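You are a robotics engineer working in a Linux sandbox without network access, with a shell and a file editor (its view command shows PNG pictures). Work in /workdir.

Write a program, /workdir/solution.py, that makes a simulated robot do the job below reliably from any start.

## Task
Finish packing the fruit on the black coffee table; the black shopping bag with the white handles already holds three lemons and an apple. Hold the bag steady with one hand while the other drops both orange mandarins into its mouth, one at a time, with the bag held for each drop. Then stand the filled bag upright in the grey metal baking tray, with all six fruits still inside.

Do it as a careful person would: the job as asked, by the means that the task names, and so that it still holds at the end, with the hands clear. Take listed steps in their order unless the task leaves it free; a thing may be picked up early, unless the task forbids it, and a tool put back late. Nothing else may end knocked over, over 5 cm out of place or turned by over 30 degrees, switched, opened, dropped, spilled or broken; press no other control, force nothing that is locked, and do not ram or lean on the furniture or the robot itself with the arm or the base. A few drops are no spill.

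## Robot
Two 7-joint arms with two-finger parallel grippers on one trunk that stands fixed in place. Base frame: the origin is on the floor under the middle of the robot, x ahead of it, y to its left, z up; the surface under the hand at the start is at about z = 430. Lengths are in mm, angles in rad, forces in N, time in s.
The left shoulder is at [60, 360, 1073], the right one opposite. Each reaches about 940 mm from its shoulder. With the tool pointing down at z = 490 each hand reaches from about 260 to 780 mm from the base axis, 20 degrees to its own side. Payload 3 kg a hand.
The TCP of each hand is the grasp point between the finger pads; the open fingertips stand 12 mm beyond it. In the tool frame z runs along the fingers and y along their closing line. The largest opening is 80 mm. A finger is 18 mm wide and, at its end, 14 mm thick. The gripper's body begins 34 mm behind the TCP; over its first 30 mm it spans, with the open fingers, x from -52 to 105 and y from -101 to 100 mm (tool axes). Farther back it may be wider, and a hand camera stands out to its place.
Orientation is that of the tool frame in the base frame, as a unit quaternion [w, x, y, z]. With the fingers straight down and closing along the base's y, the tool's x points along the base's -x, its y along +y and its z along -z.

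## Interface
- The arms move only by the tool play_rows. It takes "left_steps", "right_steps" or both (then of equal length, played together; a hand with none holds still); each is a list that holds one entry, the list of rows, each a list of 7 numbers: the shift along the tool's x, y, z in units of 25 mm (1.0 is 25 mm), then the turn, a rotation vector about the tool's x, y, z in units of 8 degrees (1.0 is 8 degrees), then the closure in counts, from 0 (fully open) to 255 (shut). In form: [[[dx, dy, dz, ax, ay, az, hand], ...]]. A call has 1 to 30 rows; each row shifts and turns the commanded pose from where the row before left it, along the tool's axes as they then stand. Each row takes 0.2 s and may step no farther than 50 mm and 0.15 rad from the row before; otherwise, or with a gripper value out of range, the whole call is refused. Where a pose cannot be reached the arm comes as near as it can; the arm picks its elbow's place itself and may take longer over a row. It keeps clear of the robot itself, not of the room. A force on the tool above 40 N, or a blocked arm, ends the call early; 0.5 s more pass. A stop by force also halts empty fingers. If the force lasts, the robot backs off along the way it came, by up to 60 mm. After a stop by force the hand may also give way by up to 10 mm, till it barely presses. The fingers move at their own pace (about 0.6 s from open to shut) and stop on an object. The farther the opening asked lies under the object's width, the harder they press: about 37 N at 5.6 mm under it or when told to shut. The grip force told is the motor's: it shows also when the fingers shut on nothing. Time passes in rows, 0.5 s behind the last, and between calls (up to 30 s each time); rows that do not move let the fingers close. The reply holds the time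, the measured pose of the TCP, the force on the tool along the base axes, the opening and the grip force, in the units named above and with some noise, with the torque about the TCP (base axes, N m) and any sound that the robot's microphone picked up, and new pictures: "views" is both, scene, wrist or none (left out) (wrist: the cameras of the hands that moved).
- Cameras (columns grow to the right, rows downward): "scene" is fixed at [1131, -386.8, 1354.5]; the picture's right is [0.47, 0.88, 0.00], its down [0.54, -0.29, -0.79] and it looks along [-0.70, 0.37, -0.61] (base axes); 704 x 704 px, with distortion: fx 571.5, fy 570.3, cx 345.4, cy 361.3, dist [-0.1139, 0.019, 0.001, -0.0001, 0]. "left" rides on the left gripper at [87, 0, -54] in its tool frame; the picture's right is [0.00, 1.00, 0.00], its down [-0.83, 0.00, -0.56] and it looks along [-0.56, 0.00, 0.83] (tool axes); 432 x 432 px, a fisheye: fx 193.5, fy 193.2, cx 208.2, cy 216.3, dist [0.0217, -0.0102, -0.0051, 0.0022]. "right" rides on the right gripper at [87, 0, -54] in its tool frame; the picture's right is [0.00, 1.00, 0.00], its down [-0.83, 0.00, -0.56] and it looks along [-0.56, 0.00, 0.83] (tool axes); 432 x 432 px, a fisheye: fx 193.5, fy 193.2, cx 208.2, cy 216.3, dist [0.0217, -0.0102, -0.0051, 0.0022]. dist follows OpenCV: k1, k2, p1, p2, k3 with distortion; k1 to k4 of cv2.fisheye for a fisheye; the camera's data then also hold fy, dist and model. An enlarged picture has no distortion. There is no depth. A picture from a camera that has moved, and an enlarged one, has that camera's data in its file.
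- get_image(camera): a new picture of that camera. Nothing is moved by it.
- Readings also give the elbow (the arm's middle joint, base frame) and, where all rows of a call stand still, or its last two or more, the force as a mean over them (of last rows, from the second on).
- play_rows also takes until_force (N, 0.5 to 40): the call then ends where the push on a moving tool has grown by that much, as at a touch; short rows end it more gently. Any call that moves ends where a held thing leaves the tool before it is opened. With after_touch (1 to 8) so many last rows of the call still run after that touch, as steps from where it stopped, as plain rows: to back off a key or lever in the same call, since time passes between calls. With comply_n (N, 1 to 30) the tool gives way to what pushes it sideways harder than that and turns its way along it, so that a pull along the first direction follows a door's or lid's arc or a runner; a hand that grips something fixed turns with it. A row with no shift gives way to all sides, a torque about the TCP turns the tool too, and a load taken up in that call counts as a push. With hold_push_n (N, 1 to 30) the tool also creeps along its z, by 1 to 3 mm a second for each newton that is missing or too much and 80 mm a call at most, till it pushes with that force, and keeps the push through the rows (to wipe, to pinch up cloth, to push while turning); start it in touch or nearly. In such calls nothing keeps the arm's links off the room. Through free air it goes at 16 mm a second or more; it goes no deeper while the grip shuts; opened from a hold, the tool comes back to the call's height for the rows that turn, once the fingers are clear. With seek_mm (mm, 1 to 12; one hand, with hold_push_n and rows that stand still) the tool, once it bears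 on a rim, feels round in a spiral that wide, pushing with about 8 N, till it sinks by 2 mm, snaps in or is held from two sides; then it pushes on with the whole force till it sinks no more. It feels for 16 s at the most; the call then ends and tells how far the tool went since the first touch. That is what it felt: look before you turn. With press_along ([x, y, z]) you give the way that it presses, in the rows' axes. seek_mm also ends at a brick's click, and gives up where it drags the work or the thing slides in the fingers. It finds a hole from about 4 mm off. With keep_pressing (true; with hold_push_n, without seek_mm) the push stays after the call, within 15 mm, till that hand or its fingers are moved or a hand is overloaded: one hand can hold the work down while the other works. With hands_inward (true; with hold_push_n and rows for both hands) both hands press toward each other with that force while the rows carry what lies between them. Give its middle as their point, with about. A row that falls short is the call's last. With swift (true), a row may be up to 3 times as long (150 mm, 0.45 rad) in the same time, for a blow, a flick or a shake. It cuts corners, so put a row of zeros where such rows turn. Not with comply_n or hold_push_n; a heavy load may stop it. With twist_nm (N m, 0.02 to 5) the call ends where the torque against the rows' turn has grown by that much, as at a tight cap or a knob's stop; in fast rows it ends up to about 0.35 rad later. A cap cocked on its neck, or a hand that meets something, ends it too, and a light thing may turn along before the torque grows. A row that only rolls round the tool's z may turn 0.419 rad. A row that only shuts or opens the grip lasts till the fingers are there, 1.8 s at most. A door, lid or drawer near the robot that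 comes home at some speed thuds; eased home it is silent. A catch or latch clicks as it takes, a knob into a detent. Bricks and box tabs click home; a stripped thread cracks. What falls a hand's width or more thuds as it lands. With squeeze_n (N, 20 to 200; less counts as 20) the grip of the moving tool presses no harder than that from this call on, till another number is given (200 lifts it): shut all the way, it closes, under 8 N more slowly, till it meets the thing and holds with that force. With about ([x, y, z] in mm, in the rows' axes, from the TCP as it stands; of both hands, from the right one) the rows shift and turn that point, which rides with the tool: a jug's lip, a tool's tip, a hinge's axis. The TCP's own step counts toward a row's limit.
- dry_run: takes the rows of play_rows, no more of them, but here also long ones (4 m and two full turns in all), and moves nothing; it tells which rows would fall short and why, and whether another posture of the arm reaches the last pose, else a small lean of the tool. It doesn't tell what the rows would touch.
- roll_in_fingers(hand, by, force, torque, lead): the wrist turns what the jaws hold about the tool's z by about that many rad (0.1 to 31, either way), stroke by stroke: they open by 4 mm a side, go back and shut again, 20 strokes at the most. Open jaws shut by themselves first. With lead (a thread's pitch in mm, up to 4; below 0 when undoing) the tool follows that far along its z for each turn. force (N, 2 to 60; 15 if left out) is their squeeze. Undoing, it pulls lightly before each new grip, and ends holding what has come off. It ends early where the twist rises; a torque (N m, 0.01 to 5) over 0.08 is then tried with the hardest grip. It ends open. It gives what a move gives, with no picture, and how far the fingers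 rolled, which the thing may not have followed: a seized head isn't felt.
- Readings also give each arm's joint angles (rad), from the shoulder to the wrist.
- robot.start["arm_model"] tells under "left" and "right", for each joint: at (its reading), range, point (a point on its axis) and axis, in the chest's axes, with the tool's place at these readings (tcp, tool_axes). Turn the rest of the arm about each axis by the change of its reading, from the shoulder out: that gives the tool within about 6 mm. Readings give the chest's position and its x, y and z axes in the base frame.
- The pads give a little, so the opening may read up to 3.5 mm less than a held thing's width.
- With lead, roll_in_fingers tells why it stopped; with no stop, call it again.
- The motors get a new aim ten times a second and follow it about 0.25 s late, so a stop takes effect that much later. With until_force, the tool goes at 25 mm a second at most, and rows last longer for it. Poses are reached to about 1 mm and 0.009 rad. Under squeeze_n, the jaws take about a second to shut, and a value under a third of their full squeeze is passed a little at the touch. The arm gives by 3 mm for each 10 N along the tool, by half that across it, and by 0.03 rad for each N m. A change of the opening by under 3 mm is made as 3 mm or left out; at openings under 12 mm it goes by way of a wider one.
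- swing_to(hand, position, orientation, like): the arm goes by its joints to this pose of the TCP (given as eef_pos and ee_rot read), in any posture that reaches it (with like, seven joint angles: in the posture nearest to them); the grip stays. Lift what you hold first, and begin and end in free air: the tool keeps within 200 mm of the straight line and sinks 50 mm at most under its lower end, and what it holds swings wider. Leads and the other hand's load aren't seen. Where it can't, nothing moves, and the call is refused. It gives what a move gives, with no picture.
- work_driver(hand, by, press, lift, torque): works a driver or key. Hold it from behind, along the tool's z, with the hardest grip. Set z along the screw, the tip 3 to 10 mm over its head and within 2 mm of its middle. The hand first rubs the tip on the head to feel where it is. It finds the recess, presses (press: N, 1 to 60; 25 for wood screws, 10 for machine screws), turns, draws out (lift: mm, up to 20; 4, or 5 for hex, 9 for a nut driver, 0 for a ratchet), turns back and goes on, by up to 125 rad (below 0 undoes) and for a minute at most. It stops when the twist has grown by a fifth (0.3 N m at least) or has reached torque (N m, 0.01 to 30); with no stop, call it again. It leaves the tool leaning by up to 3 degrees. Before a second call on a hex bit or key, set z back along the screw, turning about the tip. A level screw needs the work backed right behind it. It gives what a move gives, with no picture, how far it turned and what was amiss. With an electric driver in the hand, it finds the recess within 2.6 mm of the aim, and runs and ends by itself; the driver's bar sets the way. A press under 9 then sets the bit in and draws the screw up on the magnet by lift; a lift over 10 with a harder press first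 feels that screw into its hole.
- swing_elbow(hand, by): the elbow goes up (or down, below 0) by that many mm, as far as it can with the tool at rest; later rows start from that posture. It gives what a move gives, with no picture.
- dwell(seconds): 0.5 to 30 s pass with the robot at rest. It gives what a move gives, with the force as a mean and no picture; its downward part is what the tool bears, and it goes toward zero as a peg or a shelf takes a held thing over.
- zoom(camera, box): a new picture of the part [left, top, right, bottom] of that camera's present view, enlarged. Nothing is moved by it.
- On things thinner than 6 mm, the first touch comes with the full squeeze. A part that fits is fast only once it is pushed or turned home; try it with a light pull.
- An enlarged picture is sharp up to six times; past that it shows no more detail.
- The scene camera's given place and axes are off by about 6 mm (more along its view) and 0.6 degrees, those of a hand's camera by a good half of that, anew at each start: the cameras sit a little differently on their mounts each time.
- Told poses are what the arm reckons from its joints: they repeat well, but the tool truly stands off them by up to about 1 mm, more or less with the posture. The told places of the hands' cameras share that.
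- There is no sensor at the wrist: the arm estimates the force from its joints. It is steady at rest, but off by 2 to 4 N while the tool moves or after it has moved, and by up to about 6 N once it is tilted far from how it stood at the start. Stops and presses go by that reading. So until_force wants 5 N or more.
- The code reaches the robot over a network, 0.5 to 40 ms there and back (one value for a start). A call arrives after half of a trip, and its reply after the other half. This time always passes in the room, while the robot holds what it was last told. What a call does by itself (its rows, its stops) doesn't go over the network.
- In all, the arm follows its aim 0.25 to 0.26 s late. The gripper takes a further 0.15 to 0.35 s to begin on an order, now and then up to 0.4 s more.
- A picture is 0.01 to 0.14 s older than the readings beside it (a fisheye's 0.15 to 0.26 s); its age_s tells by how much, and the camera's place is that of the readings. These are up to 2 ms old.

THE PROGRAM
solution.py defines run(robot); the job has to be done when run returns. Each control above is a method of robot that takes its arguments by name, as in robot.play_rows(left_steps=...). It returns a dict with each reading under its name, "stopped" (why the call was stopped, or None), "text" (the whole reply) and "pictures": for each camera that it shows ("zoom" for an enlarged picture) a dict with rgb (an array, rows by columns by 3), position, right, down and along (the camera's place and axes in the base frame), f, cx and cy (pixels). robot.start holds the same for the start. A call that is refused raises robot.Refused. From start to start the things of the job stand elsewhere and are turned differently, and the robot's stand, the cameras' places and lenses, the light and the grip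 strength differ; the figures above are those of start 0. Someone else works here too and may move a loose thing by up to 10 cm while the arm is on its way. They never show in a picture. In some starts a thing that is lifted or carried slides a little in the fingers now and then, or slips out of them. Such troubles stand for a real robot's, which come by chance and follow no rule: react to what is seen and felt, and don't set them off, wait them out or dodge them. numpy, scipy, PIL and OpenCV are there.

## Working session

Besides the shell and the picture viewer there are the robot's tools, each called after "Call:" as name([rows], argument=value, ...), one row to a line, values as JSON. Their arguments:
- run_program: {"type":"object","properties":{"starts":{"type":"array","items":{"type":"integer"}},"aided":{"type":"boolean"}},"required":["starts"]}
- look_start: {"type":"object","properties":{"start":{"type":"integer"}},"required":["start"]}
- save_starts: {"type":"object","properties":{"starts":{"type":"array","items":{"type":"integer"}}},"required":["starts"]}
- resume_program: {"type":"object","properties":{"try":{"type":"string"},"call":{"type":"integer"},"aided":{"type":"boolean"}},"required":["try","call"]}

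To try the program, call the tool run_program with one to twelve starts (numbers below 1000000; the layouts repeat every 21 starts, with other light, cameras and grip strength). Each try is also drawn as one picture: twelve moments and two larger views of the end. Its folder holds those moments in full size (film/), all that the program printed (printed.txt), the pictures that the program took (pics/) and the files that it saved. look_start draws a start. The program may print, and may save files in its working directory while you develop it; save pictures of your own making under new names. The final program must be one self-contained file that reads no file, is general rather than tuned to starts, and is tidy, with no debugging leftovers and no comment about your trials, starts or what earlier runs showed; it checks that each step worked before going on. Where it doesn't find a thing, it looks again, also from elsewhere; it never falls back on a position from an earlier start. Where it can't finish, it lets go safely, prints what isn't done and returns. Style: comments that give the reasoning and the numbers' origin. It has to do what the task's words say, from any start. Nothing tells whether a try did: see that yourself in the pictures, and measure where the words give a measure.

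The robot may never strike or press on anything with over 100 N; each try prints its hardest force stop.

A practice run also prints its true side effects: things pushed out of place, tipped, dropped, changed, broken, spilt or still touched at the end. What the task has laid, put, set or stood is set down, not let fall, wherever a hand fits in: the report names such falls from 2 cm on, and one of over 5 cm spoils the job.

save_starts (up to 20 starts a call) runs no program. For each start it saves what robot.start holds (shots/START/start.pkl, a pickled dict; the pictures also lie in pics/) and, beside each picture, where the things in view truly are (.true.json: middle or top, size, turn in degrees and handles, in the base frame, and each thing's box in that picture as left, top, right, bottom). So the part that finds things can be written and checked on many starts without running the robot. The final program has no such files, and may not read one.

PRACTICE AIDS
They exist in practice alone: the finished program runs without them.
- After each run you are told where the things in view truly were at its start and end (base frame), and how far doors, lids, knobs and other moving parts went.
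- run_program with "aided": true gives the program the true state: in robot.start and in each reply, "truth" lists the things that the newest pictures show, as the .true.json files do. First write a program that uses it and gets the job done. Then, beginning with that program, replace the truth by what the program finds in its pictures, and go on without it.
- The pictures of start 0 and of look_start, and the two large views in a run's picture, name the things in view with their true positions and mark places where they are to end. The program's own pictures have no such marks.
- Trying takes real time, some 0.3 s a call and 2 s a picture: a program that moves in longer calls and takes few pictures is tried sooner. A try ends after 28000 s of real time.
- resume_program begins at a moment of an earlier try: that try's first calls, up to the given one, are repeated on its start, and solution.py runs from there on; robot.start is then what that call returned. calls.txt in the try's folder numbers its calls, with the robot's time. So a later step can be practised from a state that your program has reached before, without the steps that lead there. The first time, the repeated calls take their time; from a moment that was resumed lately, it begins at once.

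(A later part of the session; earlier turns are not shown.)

Call:
run_program(starts=[311,313,307,312,302,301,309,310,306,314,315])

```text
start 311: the program ran to its end; ended at 206 s after 133 calls; force stops 0; side effects: none; picture: runs/043_start311/film.png
truly, at the start (base frame, mm): shopping bag middle [395.0, 180.0, 619.0], turned 0.0 degrees; mandarin middle [588.0, 19.0, 454.0], turned -173.0 degrees; mandarin middle [353.0, -29.0, 454.0], turned -109.0 degrees; baking sheet middle [529.0, -365.0, 439.0], turned 15.0 degrees
truly, at the end (base frame, mm): shopping bag middle [526.0, -364.0, 623.0], turned 104.0 degrees; mandarin middle [530.0, -304.0, 465.0], turned -116.0 degrees; mandarin middle [475.0, -310.0, 465.0], turned 25.0 degrees; baking sheet middle [529.0, -365.0, 439.0], turned 15.0 degrees
Done: the bag stands in the tray with all its fruit.

start 313: the program ran to its end; ended at 192 s after 125 calls; force stops 0; side effects: none; picture: runs/043_start313/film.png
truly, at the start (base frame, mm): shopping bag middle [399.0, 180.0, 619.0], turned 0.0 degrees; mandarin middle [546.0, 15.0, 454.0], turned -96.0 degrees; mandarin middle [359.0, -29.0, 454.0], turned 54.0 degrees; baking sheet middle [565.0, -360.0, 439.0], turned 54.0 degrees
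truly, at the end (base frame, mm): shopping bag middle [575.0, -355.0, 623.0], turned -36.0 degrees; mandarin middle [537.0, -372.0, 466.0], turned 3.0 degrees; mandarin middle [620.0, -377.0, 462.0], turned 179.0 degrees; baking sheet middle [565.0, -360.0, 439.0], turned 54.0 degrees
Done: the bag stands in the tray with all its fruit.

start 307: the program ran to its end; ended at 192 s after 112 calls; force stops 0; side effects: none; picture: runs/043_start307/film.png
truly, at the start (base frame, mm): shopping bag middle [333.0, 230.0, 619.0], turned 0.0 degrees; mandarin middle [544.0, -25.0, 454.0], turned 64.0 degrees; mandarin middle [370.0, 36.0, 454.0], turned 0.0 degrees; baking sheet middle [457.0, -258.0, 439.0], turned 9.0 degrees
truly, at the end (base frame, mm): shopping bag middle [455.0, -265.0, 623.0], turned 96.0 degrees; mandarin middle [460.0, -292.0, 462.0], turned 143.0 degrees; mandarin middle [446.0, -200.0, 466.0], turned 26.0 degrees; baking sheet middle [457.0, -258.0, 439.0], turned 9.0 degrees
Done: the bag stands in the tray with all its fruit.

start 312: the program ran to its end; ended at 189 s after 112 calls; force stops 0; side effects: none; picture: runs/043_start312/film.png
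truly, at the start (base frame, mm): shopping bag middle [356.0, 230.0, 619.0], turned 0.0 degrees; mandarin middle [484.0, 36.0, 454.0], turned -155.0 degrees; mandarin middle [301.0, 41.0, 454.0], turned 51.0 degrees; baking sheet middle [505.0, -318.0, 439.0], turned 12.0 degrees
truly, at the end (base frame, mm): shopping bag middle [506.0, -319.0, 623.0], turned 102.0 degrees; mandarin middle [470.0, -304.0, 465.0], turned -21.0 degrees; mandarin middle [535.0, -309.0, 466.0], turned 1.0 degrees; baking sheet middle [505.0, -318.0, 439.0], turned 12.0 degrees
Done: the bag stands in the tray with all its fruit.

start 302: the program ran to its end; ended at 281 s after 166 calls; force stops 0; side effects: none; picture: runs/043_start302/film.png
truly, at the start (base frame, mm): shopping bag middle [691.0, -280.0, 619.0], turned -180.0 degrees; mandarin middle [522.0, -185.0, 454.0], turned 141.0 degrees; mandarin middle [605.0, -89.0, 454.0], turned 91.0 degrees; baking sheet middle [587.0, 251.0, 439.0], turned -83.0 degrees
truly, at the end (base frame, mm): shopping bag middle [588.0, 253.0, 623.0], turned -175.0 degrees; mandarin middle [652.0, 285.0, 467.0], turned -125.0 degrees; mandarin middle [601.0, 218.0, 466.0], turned -175.0 degrees; baking sheet middle [587.0, 251.0, 439.0], turned -84.0 degrees
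Done: the bag stands in the tray with all its fruit.

start 301: the program ran to its end; ended at 290 s after 174 calls; force stops 0; side effects: none; picture: runs/043_start301/film.png
truly, at the start (base frame, mm): shopping bag middle [440.0, 314.0, 619.0], turned 0.0 degrees; mandarin middle [598.0, 227.0, 454.0], turned -176.0 degrees; mandarin middle [385.0, 116.0, 454.0], turned -153.0 degrees; baking sheet middle [578.0, -284.0, 439.0], turned -82.0 degrees
truly, at the end (base frame, mm): shopping bag middle [577.0, -280.0, 623.0], turned 8.0 degrees; mandarin middle [596.0, -377.0, 514.0], turned 39.0 degrees; mandarin middle [614.0, -281.0, 462.0], turned 30.0 degrees; baking sheet middle [578.0, -284.0, 439.0], turned -82.0 degrees
Setback: the mandarin does not show in the bag
Done: the bag stands in the tray with all its fruit.

start 309: the program ran to its end; ended at 253 s after 143 calls; force stops 0; side effects: none; picture: runs/043_start309/film.png
truly, at the start (base frame, mm): shopping bag middle [440.0, 299.0, 619.0], turned 0.0 degrees; mandarin middle [586.0, 106.0, 454.0], turned -6.0 degrees; mandarin middle [346.0, 92.0, 454.0], turned 54.0 degrees; baking sheet middle [607.0, -213.0, 439.0], turned 2.0 degrees
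truly, at the end (base frame, mm): shopping bag middle [613.0, -220.0, 623.0], turned 95.0 degrees; mandarin middle [578.0, -159.0, 466.0], turned -156.0 degrees; mandarin middle [602.0, -207.0, 462.0], turned -16.0 degrees; baking sheet middle [607.0, -213.0, 439.0], turned 2.0 degrees
Done: the bag stands in the tray with all its fruit.

start 310: the program ran to its end; ended at 248 s after 177 calls; force stops 0; side effects: none; picture: runs/043_start310/film.png
truly, at the start (base frame, mm): shopping bag middle [482.0, 130.0, 619.0], turned 0.0 degrees; mandarin middle [671.0, -60.0, 454.0], turned 138.0 degrees; mandarin middle [507.0, -72.0, 454.0], turned -142.0 degrees; baking sheet middle [532.0, -310.0, 439.0], turned 90.0 degrees
truly, at the end (base frame, mm): shopping bag middle [532.0, -308.0, 623.0], turned 0.0 degrees; mandarin middle [466.0, -209.0, 519.0], turned 156.0 degrees; mandarin middle [521.0, -304.0, 462.0], turned -118.0 degrees; baking sheet middle [532.0, -310.0, 439.0], turned 90.0 degrees
Setback: the bag is no longer where it was
Setback: the mandarin does not show in the bag
Setback: the mandarin does not show in the bag
Done: the bag stands in the tray with all its fruit.

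start 306: the program ran to its end; ended at 189 s after 111 calls; force stops 0; side effects: none; picture: runs/043_start306/film.png
truly, at the start (base frame, mm): shopping bag middle [440.0, 224.0, 619.0], turned 0.0 degrees; mandarin middle [557.0, -32.0, 454.0], turned 23.0 degrees; mandarin middle [343.0, 23.0, 454.0], turned 52.0 degrees; baking sheet middle [568.0, -295.0, 439.0], turned 6.0 degrees
truly, at the end (base frame, mm): shopping bag middle [573.0, -299.0, 623.0], turned 96.0 degrees; mandarin middle [584.0, -304.0, 462.0], turned -109.0 degrees; mandarin middle [573.0, -232.0, 463.0], turned -1.0 degrees; baking sheet middle [568.0, -295.0, 439.0], turned 6.0 degrees
Done: the bag stands in the tray with all its fruit.

start 314: the program ran to its end; ended at 151 s after 106 calls; force stops 0; side effects: none; picture: runs/043_start314/film.png
truly, at the start (base frame, mm): shopping bag middle [440.0, 243.0, 619.0], turned 0.0 degrees; mandarin middle [541.0, 54.0, 454.0], turned 94.0 degrees; mandarin middle [357.0, 57.0, 454.0], turned 11.0 degrees; baking sheet middle [490.0, -197.0, 439.0], turned 90.0 degrees
truly, at the end (base frame, mm): shopping bag middle [496.0, -198.0, 623.0], turned 0.0 degrees; mandarin middle [454.0, -170.0, 462.0], turned 37.0 degrees; mandarin middle [536.0, -218.0, 462.0], turned 149.0 degrees; baking sheet middle [490.0, -197.0, 439.0], turned 90.0 degrees
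Done: the bag stands in the tray with all its fruit.

start 315: the program ran to its end; ended at 172 s after 110 calls; force stops 0; side effects: none; picture: runs/043_start315/film.png
truly, at the start (base frame, mm): shopping bag middle [371.0, 180.0, 619.0], turned 0.0 degrees; mandarin middle [464.0, -14.0, 454.0], turned 3.0 degrees; mandarin middle [289.0, -79.0, 454.0], turned -33.0 degrees; baking sheet middle [581.0, -319.0, 439.0], turned 81.0 degrees
truly, at the end (base frame, mm): shopping bag middle [575.0, -317.0, 623.0], turned -10.0 degrees; mandarin middle [574.0, -288.0, 466.0], turned -152.0 degrees; mandarin middle [641.0, -349.0, 466.0], turned 67.0 degrees; baking sheet middle [581.0, -319.0, 439.0], turned 81.0 degrees
Done: the bag stands in the tray with all its fruit.
```

Call:
run_program(starts=[316,317,318,319,320,300,303,304,305,308])

```text
start 316: the program ran to its end; ended at 187 s after 125 calls; force stops 0; side effects: none; picture: runs/044_start316/film.png
truly, at the start (base frame, mm): shopping bag middle [499.0, 180.0, 619.0], turned 0.0 degrees; mandarin middle [529.0, -72.0, 454.0], turned 129.0 degrees; mandarin middle [413.0, -24.0, 454.0], turned 95.0 degrees; baking sheet middle [603.0, -350.0, 439.0], turned 97.0 degrees
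truly, at the end (base frame, mm): shopping bag middle [604.0, -351.0, 623.0], turned 7.0 degrees; mandarin middle [546.0, -354.0, 467.0], turned 87.0 degrees; mandarin middle [602.0, -350.0, 462.0], turned -1.0 degrees; baking sheet middle [603.0, -350.0, 439.0], turned 97.0 degrees
Done: the bag stands in the tray with all its fruit.

start 317: the program ran to its end; ended at 167 s after 110 calls; force stops 0; side effects: none; picture: runs/044_start317/film.png
truly, at the start (base frame, mm): shopping bag middle [440.0, 283.0, 619.0], turned 0.0 degrees; mandarin middle [590.0, 87.0, 454.0], turned 142.0 degrees; mandarin middle [401.0, 90.0, 454.0], turned -95.0 degrees; baking sheet middle [629.0, -242.0, 439.0], turned -97.0 degrees
truly, at the end (base frame, mm): shopping bag middle [627.0, -244.0, 623.0], turned -6.0 degrees; mandarin middle [628.0, -227.0, 462.0], turned 69.0 degrees; mandarin middle [692.0, -257.0, 466.0], turned -69.0 degrees; baking sheet middle [629.0, -242.0, 439.0], turned -97.0 degrees
Done: the bag stands in the tray with all its fruit.

start 318: the program ran to its end; ended at 171 s after 110 calls; force stops 0; side effects: none; picture: runs/044_start318/film.png
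truly, at the start (base frame, mm): shopping bag middle [491.0, 180.0, 619.0], turned 0.0 degrees; mandarin middle [585.0, -31.0, 454.0], turned -10.0 degrees; mandarin middle [348.0, -38.0, 454.0], turned -66.0 degrees; baking sheet middle [541.0, -260.0, 439.0], turned 90.0 degrees
truly, at the end (base frame, mm): shopping bag middle [546.0, -261.0, 623.0], turned 0.0 degrees; mandarin middle [476.0, -267.0, 466.0], turned -80.0 degrees; mandarin middle [572.0, -246.0, 462.0], turned 116.0 degrees; baking sheet middle [541.0, -260.0, 439.0], turned 90.0 degrees
Done: the bag stands in the tray with all its fruit.

start 319: the program ran to its end; ended at 193 s after 125 calls; force stops 0; side effects: none; picture: runs/044_start319/film.png
truly, at the start (base frame, mm): shopping bag middle [472.0, 130.0, 619.0], turned 0.0 degrees; mandarin middle [631.0, -81.0, 454.0], turned 61.0 degrees; mandarin middle [496.0, -81.0, 454.0], turned 138.0 degrees; baking sheet middle [445.0, -297.0, 439.0], turned -1.0 degrees
truly, at the end (base frame, mm): shopping bag middle [447.0, -296.0, 623.0], turned 89.0 degrees; mandarin middle [421.0, -314.0, 462.0], turned 176.0 degrees; mandarin middle [427.0, -367.0, 466.0], turned -10.0 degrees; baking sheet middle [445.0, -297.0, 439.0], turned -1.0 degrees
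Done: the bag stands in the tray with all its fruit.

start 320: the program ran to its end; ended at 165 s after 110 calls; force stops 0; side effects: none; picture: runs/044_start320/film.png
truly, at the start (base frame, mm): shopping bag middle [440.0, 318.0, 619.0], turned 0.0 degrees; mandarin middle [528.0, 67.0, 454.0], turned 162.0 degrees; mandarin middle [383.0, 22.0, 454.0], turned 66.0 degrees; baking sheet middle [583.0, -251.0, 439.0], turned -23.0 degrees
truly, at the end (base frame, mm): shopping bag middle [588.0, -258.0, 623.0], turned 68.0 degrees; mandarin middle [612.0, -249.0, 462.0], turned 84.0 degrees; mandarin middle [584.0, -189.0, 466.0], turned -105.0 degrees; baking sheet middle [583.0, -251.0, 439.0], turned -23.0 degrees
Done: the bag stands in the tray with all its fruit.

start 300: the program ran to its end; ended at 182 s after 110 calls; force stops 0; side effects: none; picture: runs/044_start300/film.png
truly, at the start (base frame, mm): shopping bag middle [440.0, 294.0, 619.0], turned 0.0 degrees; mandarin middle [580.0, 54.0, 454.0], turned 0.0 degrees; mandarin middle [359.0, 94.0, 454.0], turned -18.0 degrees; baking sheet middle [574.0, -137.0, 439.0], turned 174.0 degrees
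truly, at the end (base frame, mm): shopping bag middle [577.0, -135.0, 623.0], turned 84.0 degrees; mandarin middle [549.0, -157.0, 466.0], turned -47.0 degrees; mandarin middle [582.0, -64.0, 466.0], turned -14.0 degrees; baking sheet middle [574.0, -137.0, 439.0], turned 174.0 degrees
Done: the bag stands in the tray with all its fruit.

start 303: the program ran to its end; ended at 177 s after 110 calls; force stops 0; side effects: none; picture: runs/044_start303/film.png
truly, at the start (base frame, mm): shopping bag middle [486.0, 230.0, 619.0], turned 0.0 degrees; mandarin middle [616.0, 21.0, 454.0], turned 166.0 degrees; mandarin middle [527.0, 30.0, 454.0], turned -68.0 degrees; baking sheet middle [536.0, -210.0, 439.0], turned 90.0 degrees
truly, at the end (base frame, mm): shopping bag middle [545.0, -205.0, 623.0], turned 0.0 degrees; mandarin middle [570.0, -209.0, 466.0], turned -11.0 degrees; mandarin middle [485.0, -188.0, 462.0], turned 20.0 degrees; baking sheet middle [536.0, -210.0, 439.0], turned 90.0 degrees
Done: the bag stands in the tray with all its fruit.

start 304: the program ran to its end; ended at 173 s after 121 calls; force stops 0; side effects: none; picture: runs/044_start304/film.png
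truly, at the start (base frame, mm): shopping bag middle [440.0, 330.0, 619.0], turned 0.0 degrees; mandarin middle [600.0, 19.0, 454.0], turned 15.0 degrees; mandarin middle [377.0, 121.0, 454.0], turned -22.0 degrees; baking sheet middle [527.0, -328.0, 439.0], turned -96.0 degrees
truly, at the end (base frame, mm): shopping bag middle [527.0, -328.0, 623.0], turned -5.0 degrees; mandarin middle [553.0, -352.0, 464.0], turned 115.0 degrees; mandarin middle [597.0, -318.0, 466.0], turned -91.0 degrees; baking sheet middle [527.0, -328.0, 439.0], turned -96.0 degrees
Done: the bag stands in the tray with all its fruit.

start 305: the program ran to its end; ended at 179 s after 125 calls; force stops 0; side effects: none; picture: runs/044_start305/film.png
truly, at the start (base frame, mm): shopping bag middle [504.0, 180.0, 619.0], turned 0.0 degrees; mandarin middle [644.0, -60.0, 454.0], turned 0.0 degrees; mandarin middle [436.0, -23.0, 454.0], turned 156.0 degrees; baking sheet middle [554.0, -260.0, 439.0], turned 90.0 degrees
truly, at the end (base frame, mm): shopping bag middle [554.0, -258.0, 623.0], turned 0.0 degrees; mandarin middle [500.0, -287.0, 467.0], turned 97.0 degrees; mandarin middle [486.0, -231.0, 467.0], turned -119.0 degrees; baking sheet middle [554.0, -260.0, 439.0], turned 90.0 degrees
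Done: the bag stands in the tray with all its fruit.

start 308: the program ran to its end; ended at 195 s after 125 calls; force stops 0; side effects: none; picture: runs/044_start308/film.png
truly, at the start (base frame, mm): shopping bag middle [440.0, 289.0, 619.0], turned 0.0 degrees; mandarin middle [612.0, 47.0, 454.0], turned 17.0 degrees; mandarin middle [433.0, 78.0, 454.0], turned -122.0 degrees; baking sheet middle [586.0, -207.0, 439.0], turned 75.0 degrees
truly, at the end (base frame, mm): shopping bag middle [587.0, -206.0, 623.0], turned -15.0 degrees; mandarin middle [655.0, -210.0, 466.0], turned -56.0 degrees; mandarin middle [597.0, -232.0, 462.0], turned -59.0 degrees; baking sheet middle [586.0, -207.0, 439.0], turned 75.0 degrees
Done: the bag stands in the tray with all its fruit.
```

View /workdir/runs/043_start310/film.png

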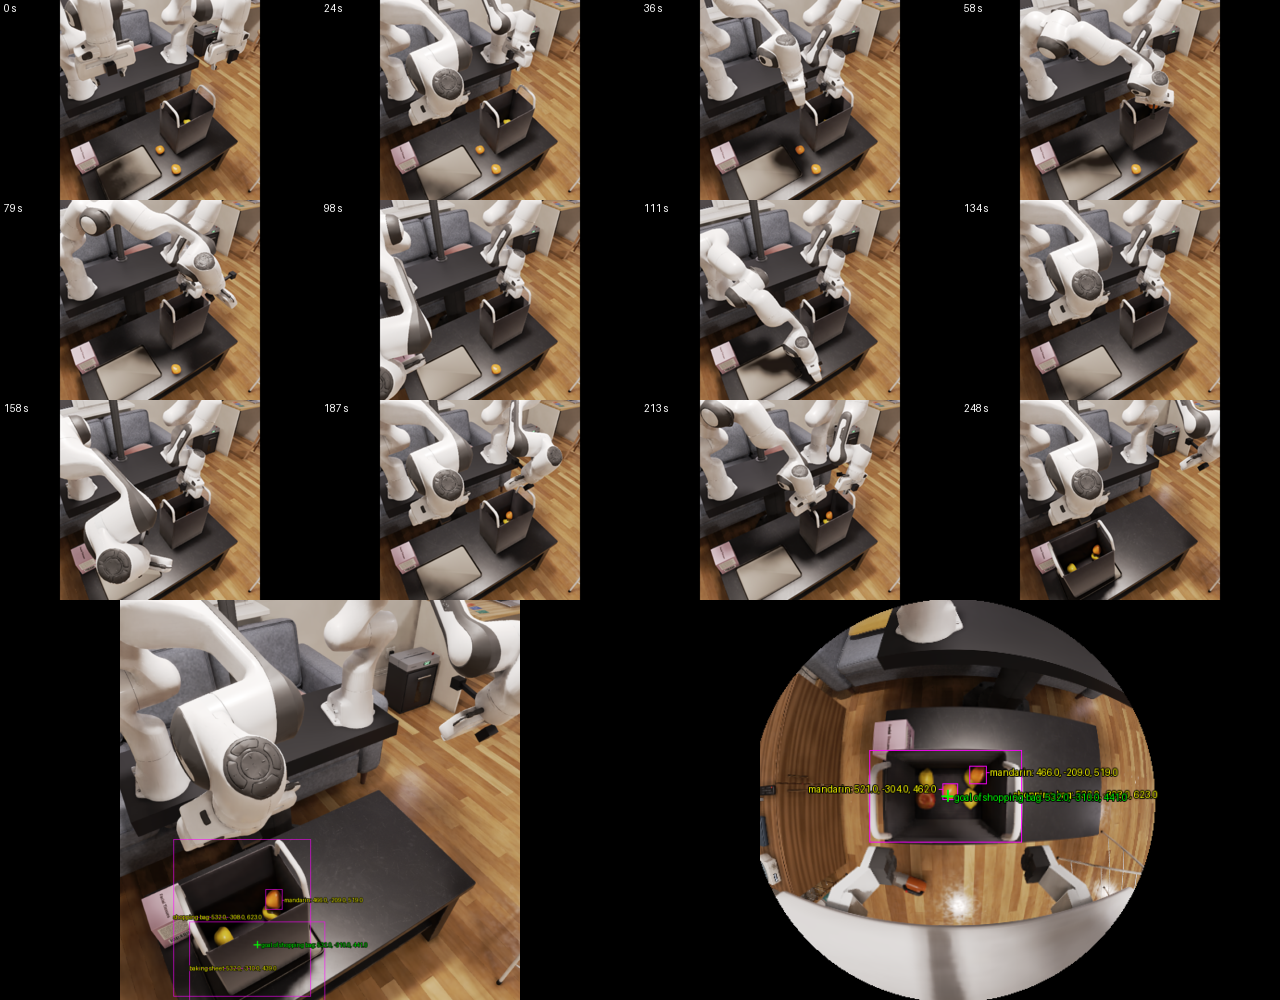

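```bash
cd /workdir && cmp solution.py runs/044_start308/solution.py && cmp solution.py runs/043_start311/solution.py && echo same; grep -ciE "truth|pickle|open\(|inject|debug" solution.py; grep -E "^(import|from)" solution.py | tr '\n' ';'; wc -l solution.py
```

```text
same
0
import itertools;from collections import namedtuple;from functools import partial;import cv2;import numpy as np;from scipy.optimize import least_squares;from scipy.spatial.transform import Rotation;1601 solution.py
```

```bash
cd /workdir && wc -l solution.py && cmp solution.py dev/old/sol_e61.py && echo identical && python3 -m py_compile solution.py && echo compiles && grep -nE "truth|open\(|pickle|imwrite|\.save\(" solution.py; ls -dt /workdir/*/ | head; ls -dt /workdir/runs/* /workdir/tries/* 2>/dev/null | head -30
```

```text
1601 solution.py
identical
compiles
/workdir/__pycache__/
/workdir/runs/
/workdir/dev/
/workdir/shots/
/workdir/pics/
/workdir/start0/
/workdir/runs/044_start308
/workdir/runs/044_start305
/workdir/runs/044_start319
/workdir/runs/044_start317
/workdir/runs/044_start316
/workdir/runs/044_start318
/workdir/runs/044_start304
/workdir/runs/044_start300
/workdir/runs/044_start303
/workdir/runs/044_start320
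/workdir/runs/043_start310
/workdir/runs/043_start301
/workdir/runs/043_start302
/workdir/runs/043_start309
/workdir/runs/043_start306
/workdir/runs/043_start311
/workdir/runs/043_start307
/workdir/runs/043_start315
/workdir/runs/043_start313
/workdir/runs/043_start312
/workdir/runs/043_start314
/workdir/runs/042_start8
/workdir/runs/042_start7
/workdir/runs/042_start17
/workdir/runs/042_start12
/workdir/runs/041_start248
/workdir/runs/041_start250
/workdir/runs/041_start265
/workdir/runs/041_start271
/workdir/runs/040_start248
```

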